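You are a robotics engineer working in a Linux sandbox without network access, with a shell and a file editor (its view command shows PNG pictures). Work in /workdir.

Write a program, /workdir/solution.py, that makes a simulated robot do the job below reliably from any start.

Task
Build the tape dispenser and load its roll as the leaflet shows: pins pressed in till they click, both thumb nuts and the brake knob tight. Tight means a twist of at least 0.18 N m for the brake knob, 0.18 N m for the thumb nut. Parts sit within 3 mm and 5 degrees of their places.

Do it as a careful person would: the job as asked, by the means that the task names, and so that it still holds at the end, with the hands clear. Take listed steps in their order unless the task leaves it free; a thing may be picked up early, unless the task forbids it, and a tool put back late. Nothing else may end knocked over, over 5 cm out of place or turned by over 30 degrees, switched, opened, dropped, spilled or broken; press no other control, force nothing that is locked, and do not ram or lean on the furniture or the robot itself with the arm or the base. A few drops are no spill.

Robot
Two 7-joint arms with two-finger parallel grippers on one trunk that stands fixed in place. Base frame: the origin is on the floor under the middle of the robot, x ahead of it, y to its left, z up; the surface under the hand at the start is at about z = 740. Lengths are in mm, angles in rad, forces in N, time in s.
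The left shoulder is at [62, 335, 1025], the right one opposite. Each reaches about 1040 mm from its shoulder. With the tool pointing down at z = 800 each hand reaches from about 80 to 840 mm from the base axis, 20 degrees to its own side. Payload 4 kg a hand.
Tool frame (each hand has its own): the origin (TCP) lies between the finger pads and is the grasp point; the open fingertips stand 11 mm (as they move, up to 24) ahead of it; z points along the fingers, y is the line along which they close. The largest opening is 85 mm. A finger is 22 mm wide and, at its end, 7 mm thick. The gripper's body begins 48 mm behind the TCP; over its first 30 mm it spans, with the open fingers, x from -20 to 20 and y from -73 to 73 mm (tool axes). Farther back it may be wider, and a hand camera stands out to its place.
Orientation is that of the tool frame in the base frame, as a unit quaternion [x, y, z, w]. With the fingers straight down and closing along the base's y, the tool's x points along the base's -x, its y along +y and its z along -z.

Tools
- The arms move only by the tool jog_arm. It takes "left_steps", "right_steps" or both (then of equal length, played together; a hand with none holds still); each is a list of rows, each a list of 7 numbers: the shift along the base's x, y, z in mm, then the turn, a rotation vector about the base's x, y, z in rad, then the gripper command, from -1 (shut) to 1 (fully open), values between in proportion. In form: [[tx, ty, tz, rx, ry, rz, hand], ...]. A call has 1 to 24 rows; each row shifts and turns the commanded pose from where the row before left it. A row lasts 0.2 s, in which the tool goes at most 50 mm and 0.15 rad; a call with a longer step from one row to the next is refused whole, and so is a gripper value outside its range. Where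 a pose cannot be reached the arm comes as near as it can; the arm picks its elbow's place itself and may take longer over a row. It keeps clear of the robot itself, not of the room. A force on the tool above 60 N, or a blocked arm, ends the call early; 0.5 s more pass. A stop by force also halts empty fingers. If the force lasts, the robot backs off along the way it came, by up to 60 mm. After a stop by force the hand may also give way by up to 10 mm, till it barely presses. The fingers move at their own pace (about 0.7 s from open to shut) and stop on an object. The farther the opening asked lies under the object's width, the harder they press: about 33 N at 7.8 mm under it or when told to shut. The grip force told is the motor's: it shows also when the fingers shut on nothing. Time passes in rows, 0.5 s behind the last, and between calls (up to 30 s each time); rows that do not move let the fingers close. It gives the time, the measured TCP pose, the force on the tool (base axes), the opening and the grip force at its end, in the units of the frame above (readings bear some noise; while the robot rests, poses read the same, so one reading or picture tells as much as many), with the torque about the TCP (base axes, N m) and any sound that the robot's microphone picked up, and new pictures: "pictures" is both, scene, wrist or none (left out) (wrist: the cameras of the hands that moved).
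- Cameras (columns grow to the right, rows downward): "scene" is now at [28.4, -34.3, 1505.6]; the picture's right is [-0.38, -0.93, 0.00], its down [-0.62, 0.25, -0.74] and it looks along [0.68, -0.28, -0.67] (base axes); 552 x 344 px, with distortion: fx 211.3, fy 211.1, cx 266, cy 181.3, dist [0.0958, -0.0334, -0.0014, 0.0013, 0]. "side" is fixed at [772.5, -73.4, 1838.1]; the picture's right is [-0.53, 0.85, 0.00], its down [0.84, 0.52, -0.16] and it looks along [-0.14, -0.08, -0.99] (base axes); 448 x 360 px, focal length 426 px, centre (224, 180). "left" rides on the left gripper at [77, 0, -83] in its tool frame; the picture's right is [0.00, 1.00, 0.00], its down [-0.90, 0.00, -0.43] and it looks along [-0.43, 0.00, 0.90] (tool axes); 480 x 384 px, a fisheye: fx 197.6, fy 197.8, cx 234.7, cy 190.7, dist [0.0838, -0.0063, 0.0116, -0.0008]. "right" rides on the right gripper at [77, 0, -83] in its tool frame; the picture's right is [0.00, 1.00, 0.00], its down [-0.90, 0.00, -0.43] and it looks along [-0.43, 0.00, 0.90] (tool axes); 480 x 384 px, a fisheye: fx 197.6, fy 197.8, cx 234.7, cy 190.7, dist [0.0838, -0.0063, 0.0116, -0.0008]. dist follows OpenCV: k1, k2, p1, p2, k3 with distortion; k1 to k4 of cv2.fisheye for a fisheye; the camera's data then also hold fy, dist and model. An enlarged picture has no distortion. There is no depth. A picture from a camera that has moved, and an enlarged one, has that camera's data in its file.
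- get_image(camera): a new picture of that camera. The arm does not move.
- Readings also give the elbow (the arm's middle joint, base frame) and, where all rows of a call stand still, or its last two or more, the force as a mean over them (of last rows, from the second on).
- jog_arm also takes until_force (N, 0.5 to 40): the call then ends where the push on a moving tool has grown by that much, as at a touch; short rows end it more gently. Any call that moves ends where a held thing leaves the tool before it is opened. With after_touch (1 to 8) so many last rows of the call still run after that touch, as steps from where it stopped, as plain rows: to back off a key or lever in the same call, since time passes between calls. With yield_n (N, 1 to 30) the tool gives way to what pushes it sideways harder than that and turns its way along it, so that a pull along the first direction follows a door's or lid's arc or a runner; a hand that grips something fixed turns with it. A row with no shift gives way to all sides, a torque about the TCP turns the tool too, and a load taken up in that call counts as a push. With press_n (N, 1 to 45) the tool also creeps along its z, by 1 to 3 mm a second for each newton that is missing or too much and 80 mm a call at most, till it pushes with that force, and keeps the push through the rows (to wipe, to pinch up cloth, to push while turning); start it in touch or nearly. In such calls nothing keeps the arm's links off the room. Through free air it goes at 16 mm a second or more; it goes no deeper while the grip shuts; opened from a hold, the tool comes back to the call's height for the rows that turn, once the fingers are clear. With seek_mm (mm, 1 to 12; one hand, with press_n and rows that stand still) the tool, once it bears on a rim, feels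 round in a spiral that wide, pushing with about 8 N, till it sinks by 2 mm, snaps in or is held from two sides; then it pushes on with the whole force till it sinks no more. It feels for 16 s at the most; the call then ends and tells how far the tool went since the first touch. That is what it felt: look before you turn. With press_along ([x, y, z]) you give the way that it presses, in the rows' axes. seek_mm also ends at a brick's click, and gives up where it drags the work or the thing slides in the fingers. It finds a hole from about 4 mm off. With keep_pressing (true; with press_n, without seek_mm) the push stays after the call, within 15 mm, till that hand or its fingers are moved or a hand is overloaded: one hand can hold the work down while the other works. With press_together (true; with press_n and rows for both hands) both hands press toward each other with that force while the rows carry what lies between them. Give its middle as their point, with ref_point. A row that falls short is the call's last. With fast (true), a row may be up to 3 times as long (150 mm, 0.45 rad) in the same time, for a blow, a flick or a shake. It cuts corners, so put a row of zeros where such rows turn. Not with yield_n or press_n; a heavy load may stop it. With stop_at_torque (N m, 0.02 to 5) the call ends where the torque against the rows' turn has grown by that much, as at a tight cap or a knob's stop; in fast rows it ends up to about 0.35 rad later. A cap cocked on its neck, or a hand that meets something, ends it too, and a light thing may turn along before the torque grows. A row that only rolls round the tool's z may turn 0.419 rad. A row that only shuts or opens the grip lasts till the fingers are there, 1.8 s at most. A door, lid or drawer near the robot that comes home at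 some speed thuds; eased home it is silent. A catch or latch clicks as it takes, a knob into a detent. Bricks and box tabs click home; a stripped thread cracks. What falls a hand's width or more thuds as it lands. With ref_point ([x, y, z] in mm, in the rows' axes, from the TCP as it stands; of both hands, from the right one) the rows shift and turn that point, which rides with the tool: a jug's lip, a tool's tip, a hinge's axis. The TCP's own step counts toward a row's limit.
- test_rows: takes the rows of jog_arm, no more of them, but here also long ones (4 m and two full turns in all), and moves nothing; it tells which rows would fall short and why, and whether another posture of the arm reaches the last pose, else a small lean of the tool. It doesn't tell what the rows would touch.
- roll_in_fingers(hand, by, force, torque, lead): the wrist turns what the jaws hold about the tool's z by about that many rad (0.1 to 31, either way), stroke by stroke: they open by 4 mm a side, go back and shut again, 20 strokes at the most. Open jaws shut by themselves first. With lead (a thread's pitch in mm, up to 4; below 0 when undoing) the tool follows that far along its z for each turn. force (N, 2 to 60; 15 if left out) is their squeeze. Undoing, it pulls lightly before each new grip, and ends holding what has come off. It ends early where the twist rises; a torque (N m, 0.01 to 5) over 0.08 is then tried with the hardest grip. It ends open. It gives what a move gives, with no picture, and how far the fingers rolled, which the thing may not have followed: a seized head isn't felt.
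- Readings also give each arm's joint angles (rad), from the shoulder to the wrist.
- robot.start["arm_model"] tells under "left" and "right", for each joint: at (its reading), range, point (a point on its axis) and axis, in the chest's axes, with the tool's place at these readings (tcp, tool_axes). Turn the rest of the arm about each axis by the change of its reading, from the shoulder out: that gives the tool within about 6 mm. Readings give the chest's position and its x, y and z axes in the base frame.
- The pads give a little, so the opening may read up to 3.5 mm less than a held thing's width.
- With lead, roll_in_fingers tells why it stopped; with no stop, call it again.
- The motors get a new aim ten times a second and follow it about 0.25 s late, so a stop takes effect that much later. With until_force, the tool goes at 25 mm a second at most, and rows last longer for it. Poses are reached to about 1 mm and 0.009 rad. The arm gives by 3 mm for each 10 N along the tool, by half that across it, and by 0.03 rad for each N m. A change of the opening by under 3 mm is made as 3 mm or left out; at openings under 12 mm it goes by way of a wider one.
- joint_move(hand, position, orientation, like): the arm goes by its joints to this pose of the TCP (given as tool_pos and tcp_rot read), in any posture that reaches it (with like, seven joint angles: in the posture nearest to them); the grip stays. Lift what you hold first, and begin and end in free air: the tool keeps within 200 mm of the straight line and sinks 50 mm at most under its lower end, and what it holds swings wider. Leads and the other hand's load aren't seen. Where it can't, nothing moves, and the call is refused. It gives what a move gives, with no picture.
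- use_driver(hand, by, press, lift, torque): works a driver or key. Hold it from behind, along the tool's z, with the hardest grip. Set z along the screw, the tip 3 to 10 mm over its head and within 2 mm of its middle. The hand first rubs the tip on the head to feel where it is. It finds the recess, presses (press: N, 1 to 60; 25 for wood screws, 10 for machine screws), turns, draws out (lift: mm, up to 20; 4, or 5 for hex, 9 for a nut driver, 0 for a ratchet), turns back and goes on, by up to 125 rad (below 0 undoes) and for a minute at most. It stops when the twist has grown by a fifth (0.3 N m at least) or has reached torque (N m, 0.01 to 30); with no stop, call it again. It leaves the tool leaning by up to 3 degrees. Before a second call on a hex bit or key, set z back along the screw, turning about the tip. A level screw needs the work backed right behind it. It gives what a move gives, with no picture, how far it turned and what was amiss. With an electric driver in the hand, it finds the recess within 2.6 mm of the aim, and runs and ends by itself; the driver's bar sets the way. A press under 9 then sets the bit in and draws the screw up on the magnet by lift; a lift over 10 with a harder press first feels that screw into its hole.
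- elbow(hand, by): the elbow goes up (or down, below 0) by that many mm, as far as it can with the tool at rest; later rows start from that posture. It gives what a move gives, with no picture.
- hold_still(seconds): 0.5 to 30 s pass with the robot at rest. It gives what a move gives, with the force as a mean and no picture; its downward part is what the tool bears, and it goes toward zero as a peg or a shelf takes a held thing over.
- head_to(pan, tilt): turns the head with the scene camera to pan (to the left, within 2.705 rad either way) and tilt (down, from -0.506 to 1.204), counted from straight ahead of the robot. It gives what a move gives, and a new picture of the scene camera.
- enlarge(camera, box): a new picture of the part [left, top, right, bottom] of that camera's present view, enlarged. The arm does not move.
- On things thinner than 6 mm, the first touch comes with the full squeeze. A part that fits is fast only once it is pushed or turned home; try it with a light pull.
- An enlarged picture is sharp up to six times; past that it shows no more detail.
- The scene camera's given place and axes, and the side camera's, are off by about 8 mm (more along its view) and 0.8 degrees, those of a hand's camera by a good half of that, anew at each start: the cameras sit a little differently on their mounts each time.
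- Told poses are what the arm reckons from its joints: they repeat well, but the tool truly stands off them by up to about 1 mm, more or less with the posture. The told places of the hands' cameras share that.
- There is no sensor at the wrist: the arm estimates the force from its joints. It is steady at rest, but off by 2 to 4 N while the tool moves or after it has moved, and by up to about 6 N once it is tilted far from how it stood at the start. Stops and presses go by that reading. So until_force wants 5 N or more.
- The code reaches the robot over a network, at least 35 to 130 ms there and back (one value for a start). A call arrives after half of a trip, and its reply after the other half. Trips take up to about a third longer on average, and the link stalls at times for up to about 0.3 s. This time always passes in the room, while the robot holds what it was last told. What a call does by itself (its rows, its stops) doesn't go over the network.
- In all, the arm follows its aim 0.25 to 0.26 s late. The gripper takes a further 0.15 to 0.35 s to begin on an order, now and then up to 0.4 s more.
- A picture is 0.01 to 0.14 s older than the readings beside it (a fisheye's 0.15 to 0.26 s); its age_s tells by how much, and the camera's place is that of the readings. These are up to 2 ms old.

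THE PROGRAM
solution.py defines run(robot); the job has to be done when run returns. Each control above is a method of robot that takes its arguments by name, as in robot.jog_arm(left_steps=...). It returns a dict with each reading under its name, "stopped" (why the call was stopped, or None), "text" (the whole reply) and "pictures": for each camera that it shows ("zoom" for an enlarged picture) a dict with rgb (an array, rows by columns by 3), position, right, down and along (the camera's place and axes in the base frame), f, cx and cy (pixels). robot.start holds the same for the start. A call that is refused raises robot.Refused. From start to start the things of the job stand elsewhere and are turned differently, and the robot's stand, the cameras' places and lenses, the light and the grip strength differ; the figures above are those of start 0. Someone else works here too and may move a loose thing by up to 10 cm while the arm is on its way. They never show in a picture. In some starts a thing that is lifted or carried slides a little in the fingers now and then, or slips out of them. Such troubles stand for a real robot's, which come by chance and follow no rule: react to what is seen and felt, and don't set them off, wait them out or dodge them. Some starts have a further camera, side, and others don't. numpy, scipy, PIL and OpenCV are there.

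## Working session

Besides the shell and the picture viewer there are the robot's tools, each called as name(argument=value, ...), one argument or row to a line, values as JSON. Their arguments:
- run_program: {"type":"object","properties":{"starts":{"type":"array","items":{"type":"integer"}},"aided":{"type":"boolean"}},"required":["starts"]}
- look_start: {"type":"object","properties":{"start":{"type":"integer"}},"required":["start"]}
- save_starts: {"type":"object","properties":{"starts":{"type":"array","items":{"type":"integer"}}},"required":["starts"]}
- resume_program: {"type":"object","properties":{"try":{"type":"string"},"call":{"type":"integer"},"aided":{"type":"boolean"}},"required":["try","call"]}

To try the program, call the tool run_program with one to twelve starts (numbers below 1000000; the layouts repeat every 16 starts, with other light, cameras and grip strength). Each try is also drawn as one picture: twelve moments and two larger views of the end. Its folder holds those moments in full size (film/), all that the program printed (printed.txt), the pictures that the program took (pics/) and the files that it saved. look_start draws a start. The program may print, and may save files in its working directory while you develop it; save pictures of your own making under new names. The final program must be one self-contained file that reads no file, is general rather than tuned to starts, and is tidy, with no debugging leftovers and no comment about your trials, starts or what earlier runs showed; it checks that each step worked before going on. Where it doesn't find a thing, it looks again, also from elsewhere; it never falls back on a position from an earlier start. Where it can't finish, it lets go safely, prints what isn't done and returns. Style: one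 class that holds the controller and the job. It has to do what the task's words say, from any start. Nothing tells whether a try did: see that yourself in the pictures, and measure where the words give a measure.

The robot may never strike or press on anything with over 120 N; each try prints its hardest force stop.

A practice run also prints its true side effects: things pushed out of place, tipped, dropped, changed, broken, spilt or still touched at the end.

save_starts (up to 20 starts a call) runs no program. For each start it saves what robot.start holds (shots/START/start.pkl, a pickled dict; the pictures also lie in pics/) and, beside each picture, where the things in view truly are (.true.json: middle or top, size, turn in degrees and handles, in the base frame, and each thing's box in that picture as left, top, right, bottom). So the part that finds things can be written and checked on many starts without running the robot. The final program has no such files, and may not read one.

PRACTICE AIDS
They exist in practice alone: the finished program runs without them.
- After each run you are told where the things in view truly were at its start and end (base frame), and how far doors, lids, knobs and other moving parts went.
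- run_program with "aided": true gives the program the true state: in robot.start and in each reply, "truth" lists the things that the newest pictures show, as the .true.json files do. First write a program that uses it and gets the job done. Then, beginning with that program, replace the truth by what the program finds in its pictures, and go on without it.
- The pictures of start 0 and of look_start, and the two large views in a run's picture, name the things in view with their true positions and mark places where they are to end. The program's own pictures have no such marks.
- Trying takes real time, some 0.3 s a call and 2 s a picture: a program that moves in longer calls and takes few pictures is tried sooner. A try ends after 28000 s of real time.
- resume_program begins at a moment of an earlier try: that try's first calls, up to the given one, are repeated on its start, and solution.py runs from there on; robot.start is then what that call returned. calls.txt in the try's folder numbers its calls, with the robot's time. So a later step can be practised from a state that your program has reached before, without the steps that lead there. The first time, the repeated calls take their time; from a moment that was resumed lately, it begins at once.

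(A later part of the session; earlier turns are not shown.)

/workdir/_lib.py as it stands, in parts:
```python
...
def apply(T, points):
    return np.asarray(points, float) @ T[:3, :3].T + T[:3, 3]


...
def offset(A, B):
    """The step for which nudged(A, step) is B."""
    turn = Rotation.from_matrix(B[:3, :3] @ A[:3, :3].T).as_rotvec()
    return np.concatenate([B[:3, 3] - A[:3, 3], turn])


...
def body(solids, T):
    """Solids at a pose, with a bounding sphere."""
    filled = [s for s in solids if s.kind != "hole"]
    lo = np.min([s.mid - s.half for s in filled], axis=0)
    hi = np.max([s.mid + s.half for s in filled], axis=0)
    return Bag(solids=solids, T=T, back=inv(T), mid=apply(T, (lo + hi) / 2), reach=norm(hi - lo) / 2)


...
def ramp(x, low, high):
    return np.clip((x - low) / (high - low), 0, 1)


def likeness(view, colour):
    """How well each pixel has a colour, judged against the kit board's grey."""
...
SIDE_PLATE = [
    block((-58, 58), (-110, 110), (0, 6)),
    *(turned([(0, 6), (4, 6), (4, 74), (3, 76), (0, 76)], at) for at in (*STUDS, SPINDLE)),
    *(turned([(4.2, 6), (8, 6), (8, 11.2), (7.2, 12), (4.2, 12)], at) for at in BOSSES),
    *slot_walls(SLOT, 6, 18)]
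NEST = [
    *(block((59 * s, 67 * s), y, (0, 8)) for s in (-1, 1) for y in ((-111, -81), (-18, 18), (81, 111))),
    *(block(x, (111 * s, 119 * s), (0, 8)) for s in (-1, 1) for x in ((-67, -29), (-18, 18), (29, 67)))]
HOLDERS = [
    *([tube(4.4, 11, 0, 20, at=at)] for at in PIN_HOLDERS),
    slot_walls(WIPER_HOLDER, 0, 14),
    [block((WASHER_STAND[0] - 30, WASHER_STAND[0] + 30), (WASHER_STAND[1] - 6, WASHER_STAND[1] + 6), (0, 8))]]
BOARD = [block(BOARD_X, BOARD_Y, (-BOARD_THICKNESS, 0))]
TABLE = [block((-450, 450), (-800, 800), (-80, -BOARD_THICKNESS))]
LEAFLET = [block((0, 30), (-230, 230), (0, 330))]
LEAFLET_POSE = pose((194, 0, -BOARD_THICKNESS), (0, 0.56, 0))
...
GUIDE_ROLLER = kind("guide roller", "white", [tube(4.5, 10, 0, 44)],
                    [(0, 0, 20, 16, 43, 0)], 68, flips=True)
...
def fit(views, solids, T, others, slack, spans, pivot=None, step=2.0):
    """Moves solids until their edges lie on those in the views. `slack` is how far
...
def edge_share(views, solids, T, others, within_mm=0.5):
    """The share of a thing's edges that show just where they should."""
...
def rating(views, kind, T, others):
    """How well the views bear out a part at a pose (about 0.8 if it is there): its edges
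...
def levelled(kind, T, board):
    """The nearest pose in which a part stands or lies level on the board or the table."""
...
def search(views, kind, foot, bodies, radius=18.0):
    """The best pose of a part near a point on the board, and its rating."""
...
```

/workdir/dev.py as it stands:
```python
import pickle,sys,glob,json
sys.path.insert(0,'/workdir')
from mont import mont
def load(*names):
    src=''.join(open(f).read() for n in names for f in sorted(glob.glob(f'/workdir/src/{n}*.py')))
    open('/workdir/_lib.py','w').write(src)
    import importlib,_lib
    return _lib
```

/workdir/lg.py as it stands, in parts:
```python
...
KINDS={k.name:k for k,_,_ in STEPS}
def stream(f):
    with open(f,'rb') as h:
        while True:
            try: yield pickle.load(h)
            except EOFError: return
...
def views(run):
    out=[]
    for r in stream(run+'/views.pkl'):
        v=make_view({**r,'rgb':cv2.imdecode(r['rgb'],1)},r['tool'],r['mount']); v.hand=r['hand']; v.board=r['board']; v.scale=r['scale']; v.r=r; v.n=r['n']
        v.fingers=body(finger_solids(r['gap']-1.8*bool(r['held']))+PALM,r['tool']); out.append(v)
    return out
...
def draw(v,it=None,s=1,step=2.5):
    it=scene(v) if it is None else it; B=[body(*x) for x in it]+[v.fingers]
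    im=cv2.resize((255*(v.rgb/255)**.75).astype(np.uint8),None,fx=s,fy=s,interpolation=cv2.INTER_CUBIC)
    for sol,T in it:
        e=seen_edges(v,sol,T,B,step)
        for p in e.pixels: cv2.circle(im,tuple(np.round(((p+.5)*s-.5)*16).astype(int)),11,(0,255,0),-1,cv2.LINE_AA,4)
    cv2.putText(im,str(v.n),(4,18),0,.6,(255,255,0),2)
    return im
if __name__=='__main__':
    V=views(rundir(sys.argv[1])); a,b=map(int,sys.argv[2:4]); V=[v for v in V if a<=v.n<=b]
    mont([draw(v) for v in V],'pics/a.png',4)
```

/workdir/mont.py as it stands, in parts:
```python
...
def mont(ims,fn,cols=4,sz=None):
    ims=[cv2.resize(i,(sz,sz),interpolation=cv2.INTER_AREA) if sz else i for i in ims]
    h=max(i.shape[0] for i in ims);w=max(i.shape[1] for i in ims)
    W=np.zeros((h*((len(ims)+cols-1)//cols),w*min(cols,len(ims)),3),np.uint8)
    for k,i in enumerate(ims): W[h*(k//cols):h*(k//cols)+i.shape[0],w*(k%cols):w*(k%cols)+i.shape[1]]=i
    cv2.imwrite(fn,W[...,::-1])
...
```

```bash
cd /workdir && for s in 4 7 11; do echo "#### $s"; awk '/== step 4/,/== step 6/' runs/014_start$s/notes.txt | cut -c1-220; done
```

```text
#### 4
== step 4 hand grip call 289 t=424.6 cpu=89 mem=223
inspected hand grip [-0.61 -0.51 -1.08] 0.82 0.04
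  move left True 0.64 15.0 [-0.   -5.48 57.43] 15.01
  hover [ 0.06  0.26 -0.27 -0.    0.   -0.  ] 0.94
   glide 30.45 [-0.73 -0.1   0.17  2.81  2.55 -2.94] [-0.8, 0.8, 1.7]
   glide 24.45 [ 0.49 -0.18 -0.03  4.6   1.69 -2.71] [-2.0, 1.6, 2.6]
   glide 3 [-0.08 -0.04 -0.51  2.81  2.55 -2.94] [-1.3, -0.6, 2.1]
   glide 0 [ 0.53  0.47  0.59  2.81  2.55 -2.94] [-1.2, -0.4, 2.2]
  shut 23.9 24 [ 0.12 -0.   -0.57 -0.   -0.    0.  ]
  in hand [-0.32 -0.07 -0.05 -0.03 -0.33  0.03] 0.91
  plate [ 0.13  0.26 -0.06  0.01  0.01  0.11] 0.7
   glide 10 [ 0.33 -0.1  -0.17  5.09 -0.79 -4.12] [-2.7, -0.2, 0.3]
   glide 6 [ 0.33  0.4   0.13  5.09 -0.79 -4.12] [-1.4, -1.0, 0.3]
   glide 2 [ 0.33 -0.39 -0.42 -3.32 -0.79 -4.11] [-2.0, -1.0, 1.0]
  lowered [ 0.13 -0.69 -4.72 -0.19 -0.04 -0.23] [-1.9, -0.5, 1.2]
  [314] jog_arm t=466.4 stopped in row 7 (left hand): the force on the tool changed by as much as was asked; the commanded pose now lies on the row's line, as far along as the tool got
   glide 30 [ 0.51 -1.07 25.28 -4.73 -2.19 -3.93] [-1.9, 0.6, 0.1]
  in hand [-0.33  0.05 -0.11 -0.06 -0.42  0.01] 0.91
  [317] jog_arm t=478.9 the left tool went since the first touch: [-2.4, 0.9, -0.1] | stopped in row 2 (left hand): it sank and bears again, or is held from two sides; the commanded pose is now the measured one
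  lowered [-0.85  0.46 -1.    0.23 -0.91  0.19] [-1.2, 0.1, 4.6]
  in hand [-0.02  0.1  -0.1  -0.15  0.02  0.09] 0.92
  sits [-0.86  0.12 -1.02  0.08 -0.19  0.01] 0.96
== step 5 tape wiper call 324 t=487.0 cpu=98 mem=223
stored tape wiper [-0.07 -0.65 -0.38  0.01  0.    0.01] 0.78
  move left True 0.05 0.0 [ 0.    0.   56.38] 0.37
  hover [-0.02  0.26 -0.01 -0.    0.   -0.  ] 0.91
   glide 25.96 [ 0.36 -0.11 -0.35  3.14  1.23  6.98] [-1.3, -1.0, 1.3]
   glide 19.96 [ 0.27 -0.23  0.35  3.13  1.25 -3.02] [-1.1, 0.1, 1.8]
   glide 3 [-0.12 -0.28  0.01  3.13  1.25 -3.02] [-2.4, 0.1, 1.8]
   glide 0 [ 0.28 -0.48 -0.09  3.13  1.25 -3.02] [-2.6, -0.9, 2.3]
  shut 4.1 4 [ 0.28  0.    0.09  0.   -0.    0.  ]
  in hand [-1.16  0.11  0.19  0.07 -1.37 -0.11] 0.85
  plate [-1.24 -0.07  0.03  0.01 -0.    0.15] 0.77
   glide 10 [ 0.19  0.06 -0.07 -1.42 10.48  1.47] [-1.4, 1.1, 1.8]
   glide 6 [-0.16  0.26 -0.08 -1.43  2.48  1.47] [-2.1, 1.9, 0.9]
   glide 2 [ 0.04 -0.04  0.12 -1.43  2.48  1.47] [-2.2, 1.9, 0.8]
  lowered [ 0.35 -0.44 -1.18 -0.08  0.03  0.08] [-3.0, 2.5, 6.4]
  in hand [ 0.04 -0.15  0.09  0.18 -0.02 -0.1 ] 0.88
  [350] jog_arm t=526.4 the left tool went since the first touch: [-3.2, -0.2, -12.0] | stopped in row 2 (left hand): it sank and bears again, or is held from two sides; the commanded pose is now the measured one
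  lowered [-2.82 -0.61 -1.06 -0.02  0.16  0.19] [-2.8, 0.1, 4.4]
  in hand [ 0.25 -0.1  -0.47  0.15  0.67 -0.17] 0.89
  sits [-0.16 -0.6   0.69  0.11 -0.02  0.5 ] 0.9
== step 6 cheek plate call 357 t=533.0 cpu=104 mem=223
#### 7
== step 4 hand grip call 183 t=296.2 cpu=64 mem=226
inspected hand grip [-0.13 -0.13 -0.73] 0.81 15.09
  move left True 0.43 7.5 [-0.    2.76 57.97] 8.61
  hover [ 0.01  0.54 -0.69 -0.    0.    0.  ] 0.98
   glide 27.66 [-0.43  0.58 -0.27  7.06 -1.89 -4.09] [-0.6, 0.7, 0.1]
   glide 21.66 [ 0.03 -0.23  0.96 -3.7  -2.21  3.4 ] [-0.7, 0.3, 1.3]
   glide 3 [-0.19 -0.26 -0.79 -3.34 -0.25  3.47] [0.1, -0.3, 0.1]
   glide 0 [ 0.19 -0.21 -0.02 -3.7  -2.21  3.4 ] [-1.3, 0.9, 0.3]
  shut 23.9 24 [ 0.25  0.    0.03 -0.    0.   -0.  ]
  in hand [-0.03 -0.23  0.32  0.1  -0.08  0.39] 0.91
  plate [ 0.08 -0.42  0.68  0.    0.04 -0.22] 0.72
   glide 10 [ 0.03  0.21 -0.25  2.51 -3.09 -0.11] [-0.1, -2.5, 1.6]
   glide 6 [ 0.03 -0.09 -0.15  2.51 -3.09 -0.11] [-0.8, -1.0, 2.6]
   glide 2 [ 0.03  0.11  0.25  2.51 -3.09 -0.11] [0.3, -0.6, 1.4]
  lowered [ 0.13  0.11 -5.05  0.14 -0.18 -0.01] [-0.5, 0.1, 2.0]
  [207] jog_arm t=336.0 stopped in row 6 (left hand): the force on the tool changed by as much as was asked; the commanded pose now lies on the row's line, as far along as the tool got
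   glide 30 [ 0.89  0.01 24.65  2.6  -6.    1.12] [0.1, 1.4, -0.2]
  in hand [-0.03  0.05 -0.04 -0.1  -0.05 -0.04] 0.91
  [210] jog_arm t=359.5 the left tool went since the first touch: [1.8, -0.6, -0.2]
  lowered [ 2.02 -0.19 -1.17  0.76  0.17 -0.18] [-8.4, 6.2, 12.0]
  in hand [ 0.21  0.15 -0.24 -0.2   0.49  0.01] 0.91
  sits [ 1.57 -0.22 -1.31  0.27  0.15 -0.21] 0.98
== step 5 tape wiper call 217 t=368.3 cpu=74 mem=226
stored tape wiper [-0.67 -0.97  0.4  -0.01 -0.01  0.  ] 0.76
  move left True 0.05 0.0 [ 0.    0.   56.38] 0.55
  hover [ 0.38  0.24 -0.06  0.    0.    0.  ] 0.94
   glide 25.96 [ 0.23 -0.7  -0.06 -0.67  0.03 -4.2 ] [0.7, -0.6, 1.5]
   glide 19.96 [ 0.49 -0.07 -0.06 -0.67  0.03 -4.2 ] [1.4, -0.2, 3.4]
   glide 3 [-0.21  0.42 -0.1  -0.67  0.03 -4.2 ] [0.2, -0.5, -0.9]
   glide 0 [ 0.37  0.43 -0.3  -0.67  0.03 -4.2 ] [0.6, -0.6, 1.6]
  shut 4.0 4 [ 0.37 -0.    0.3  -0.   -0.    0.  ]
  in hand [-3.74 -0.27  5.44  0.01  1.04  0.09] 0.86
  in hand [ 0.06  0.07  0.09 -0.2   0.21  0.06] 0.87
  plate [ 0.28 -0.26 -0.14 -0.02 -0.01 -0.16] 0.79
   glide 10 [-0.29  0.31 -0.42  3.14 -0.63 -0.76] [1.7, -1.0, 0.1]
   glide 6 [-0.19  0.1   0.08  3.16 -0.63  1.24] [-0.9, 0.5, 2.2]
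   glide 2 [-0.29  0.    0.08  3.16 -0.63  1.24] [-0.6, 0.1, 1.4]
  lowered [ 0.61 -0.2  -4.92  0.18 -0.04  0.07] [-1.3, -0.5, 2.2]
  [244] jog_arm t=407.1 stopped in row 6 (left hand): the force on the tool changed by as much as was asked; the commanded pose now lies on the row's line, as far along as the tool got
  lowered [ 0.95 -0.5   6.96  0.18 -0.26  0.07] [-1.3, 0.0, 2.3]
  in hand [-0.09  0.03  0.06 -0.12 -0.07  0.13] 0.88
  [247] jog_arm t=417.1 the left tool went since the first touch: [-4.4, 2.8, -12.0] | stopped in row 2 (left hand): it sank and bears again, or is held from two sides; the commanded pose is now the measured one
  lowered [-3.69  1.51 -2.78 -1.2   0.04 -0.04] [-0.3, -1.7, 0.5]
  in hand [ 0.23 -0.11  0.   -0.14  0.28  0.12] 0.92
  sits [-0.1   1.23  0.44 -0.08 -0.02  0.22] 0.95
== step 6 cheek plate call 254 t=424.1 cpu=81 mem=226
#### 11
== step 4 hand grip call 183 t=316.7 cpu=66 mem=222
inspected hand grip [-0.85  0.03  0.1 ] 0.81 12.25
  move left True 0.49 7.5 [-0.   -2.76 57.97] 6.45
  hover [-0.03 -0.38 -0.37  0.   -0.01  0.  ] 0.97
   glide 27.66 [ 0.61 -0.15  0.19 -0.21  7.48 -2.76] [-0.2, 0.3, 0.6]
   glide 21.66 [ 0.14  0.42 -0.05 -0.73  0.62  4.78] [1.4, -0.8, 0.4]
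   glide 3 [-0.6  -0.09 -0.01 -0.73  0.62  4.78] [1.6, 0.2, 0.8]
   glide 0 [ 0.41  0.29  0.17 -0.73  0.62  4.78] [1.5, 0.3, 2.0]
  shut 23.9 24 [ 0.44  0.   -0.18 -0.   -0.   -0.  ]
  in hand [-0.09 -0.02  0.13 -0.04 -0.21 -0.02] 0.91
  plate [ 0.56  0.22 -0.34  0.01 -0.   -0.05] 0.77
   glide 10 [0.13 0.35 0.31 5.06 2.2  0.42] [-0.1, -1.1, 1.1]
   glide 6 [-0.24  0.45 -0.19  5.07  5.02  0.23] [-0.1, 0.1, 0.0]
   glide 2 [-0.07  0.16  0.83 -3.41  2.22  0.41] [0.0, 0.2, 1.0]
  lowered [-0.34  0.06 -5.47 -0.19  0.29  0.01] [0.4, 0.7, -0.1]
   glide 30 [ 0.44 -0.16 -0.57 -2.01 -4.84  0.89] [1.5, 0.5, 0.8]
   glide 6 [ 0.14 -0.36  0.63 -2.01 -4.84  0.89] [0.1, -0.1, 0.3]
  lowered [ 0.56 -0.21 -0.09  0.13 -0.2   0.05] [0.8, 0.2, 5.0]
  in hand [ 0.01 -0.05  0.04  0.07 -0.04  0.07] 0.91
  sits [ 0.47 -0.31 -0.04  0.08 -0.09 -0.07] 0.96
== step 5 tape wiper call 216 t=370.9 cpu=74 mem=222
stored tape wiper [ 0.2   0.56  0.22  0.01 -0.01  0.  ] 0.78
  move left True 0.05 0.0 [ 0.    0.   56.38] 0.8
  hover [ 0.08 -0.04 -0.01 -0.   -0.   -0.  ] 0.93
   glide 25.96 [ 0.33 -0.04 -0.14  6.49  0.04  6.2 ] [1.3, -0.7, -0.3]
   glide 19.96 [-0.02  0.   -0.44 -1.48  0.09 -1.83] [1.2, -0.1, -0.6]
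   glide 3 [ 0.54 -0.36  0.51 -1.48  0.09 -1.83] [0.8, -0.6, -0.5]
   glide 0 [ 0.02 -0.29  0.41 -1.48  0.09 -1.83] [1.2, 0.6, 1.1]
  shut 4.2 4 [ 0.02  0.   -0.42 -0.   -0.    0.  ]
  in hand [-1.43 -0.22  0.45  0.13 -1.75 -0.05] 0.83
  plate [-0.61 -0.34  0.36 -0.   -0.    0.01] 0.8
   glide 10 [-0.76  0.42  0.43  0.18  3.01 -0.79] [0.8, -0.1, 1.2]
   glide 6 [ 0.15  0.02  0.13  0.18  1.02 -0.79] [1.3, 0.7, 0.2]
   glide 2 [ 0.55 -0.08 -0.57  0.18  1.02 -0.79] [1.1, -0.8, 0.0]
  lowered [ 0.52 -0.58 -0.07  0.01  0.29 -0.05] [-1.0, 0.6, 6.1]
  in hand [-0.24 -0.2   0.31  0.17 -0.44  0.04] 0.85
  [242] jog_arm t=413.8 the left tool went since the first touch: [-2.9, 2.8, -11.8] | stopped in row 2 (left hand): it sank and bears again, or is held from two sides; the commanded pose is now the measured one
  lowered [-1.05  1.29 -0.48 -0.85 -0.41  0.24] [0.6, 0.4, 5.7]
  in hand [ 0.72  0.27 -0.34 -0.23  1.19  0.02] 0.83
  sits [-0.19  0.92 -0.97  0.04 -0.03  0.31] 0.92
== step 6 cheek plate call 249 t=421.9 cpu=81 mem=222
```

```bash
cd /workdir && cat > t_ins.py <<'E'
from lg import *
import time
def world(v,skip=None):
    r=v.r
    W=[body(s,r['kit']) for s in (TABLE,BOARD,NEST,*HOLDERS)]+[body(LEAFLET,r['kit']@LEAFLET_POSE),body(SIDE_PLATE,r['plate'])]
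    return W+[body(KINDS[n].solids,T) for i,(n,T) in enumerate(r['parts']) if T is not None and i!=skip and not(r['held'] and r['held'][0]==i)]
if __name__=='__main__':
    V=[v for v in views('runs/014_start4') if 120<=v.n<=126]
    print([v.n for v in V]); V=V[-2:]
    k=GUIDE_ROLLER; T0=V[0].r['parts'][2][1]; W=world(V[0],2)
    foot=np.append(apply(T0,k.mid)[:2],V[0].r['kit'][2,3])
    T,s=search(V,k,foot,W,12.); print(offset(T0,T),s)
    F=fit(V,k.solids,levelled(k,T0,foot[2]),W,(5,5,.5,.001,.001,.15),(4,2.5,1.5,1,.6)); print(offset(T0,F),rating(V,k,F,W),edge_share(V,k.solids,F,W))
    mont([draw(v,[(k.solids,x)]) for x in (T,F) for v in V]+[np.dstack([likeness(v,'white')*255]*3).astype(np.uint8) for v in V],'pics/a.png',3)
E
OMP_NUM_THREADS=1 python t_ins.py; python - <<'E'
import sys; sys.path.insert(0,'/workdir')
from lg import *
for n,k,r in stream('/workdir/runs/014_start7/log.pkl'):
    if 'heard' in r or 'heard' in r.get('text',''): print(n,repr(r.get('heard')),[l for l in r['text'].split('\n') if 'heard' in l])
E
```

```text
[120, 123, 126]
[ 1.86  6.81  0.87  0.18  0.06 -1.15] 0.44709012559397526
[ 0.1  -0.24  0.21  0.    0.    0.  ] 0.6138092088247218 0.8578175642620108
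jog_arm 'snap' ['heard: snap']
jog_arm 'snap' ['heard: snap']
jog_arm 'thud' ['heard: thud']
```

View /workdir/pics/a.png

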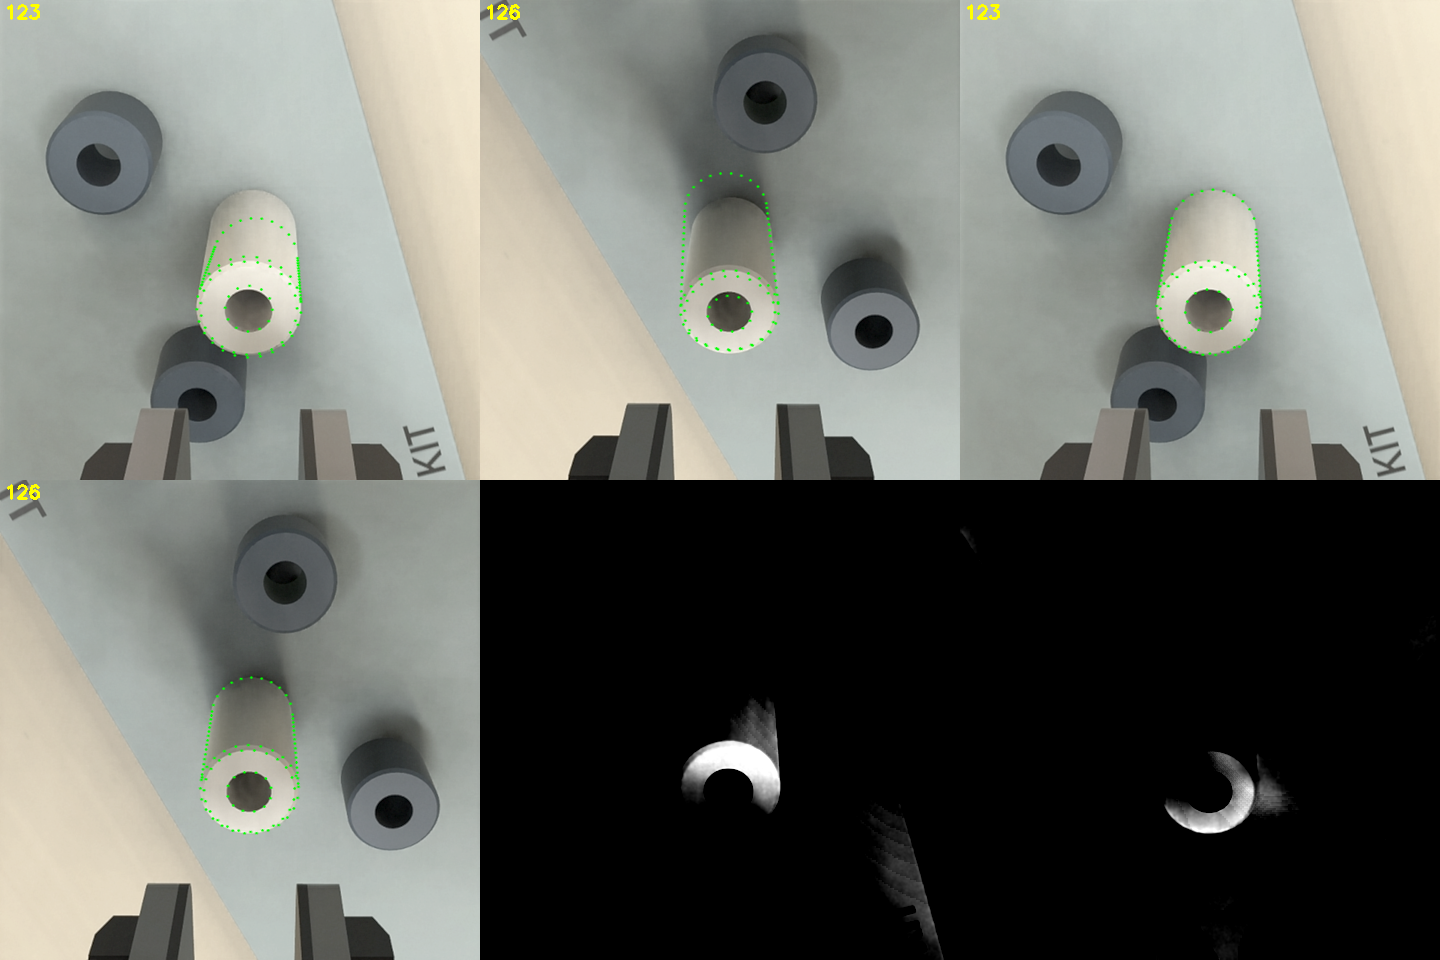

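```bash
cd /workdir && cat > t_pin.py <<'E'
from t_ins import *
out=[]
for s,ns in ((0,(129,136)),(1,(124,130)),(1,(173,180)),(6,(123,130)),(13,(160,166))):
    V=[v for v in views(f'runs/014_start{s}') if ns[0]<=v.n<=ns[1]]
    print(s,[v.n for v in V])
    v=V[0]
    gy,gx=np.gradient(v.soft,axis=(0,1)); g=np.sqrt((gx**2+gy**2).sum(-1))
    out+=[draw(v,[]),np.dstack([likeness(v,'steel')*255]*3).astype(np.uint8),np.dstack([ramp(g,.02,.08)*255]*3).astype(np.uint8)]
mont(out[:12],'pics/a.png',3)
E
OMP_NUM_THREADS=1 python t_pin.py
```

```text
0 [132, 135]
1 [127, 130]
1 [176, 179]
6 [126, 129]
13 [163, 166]
```

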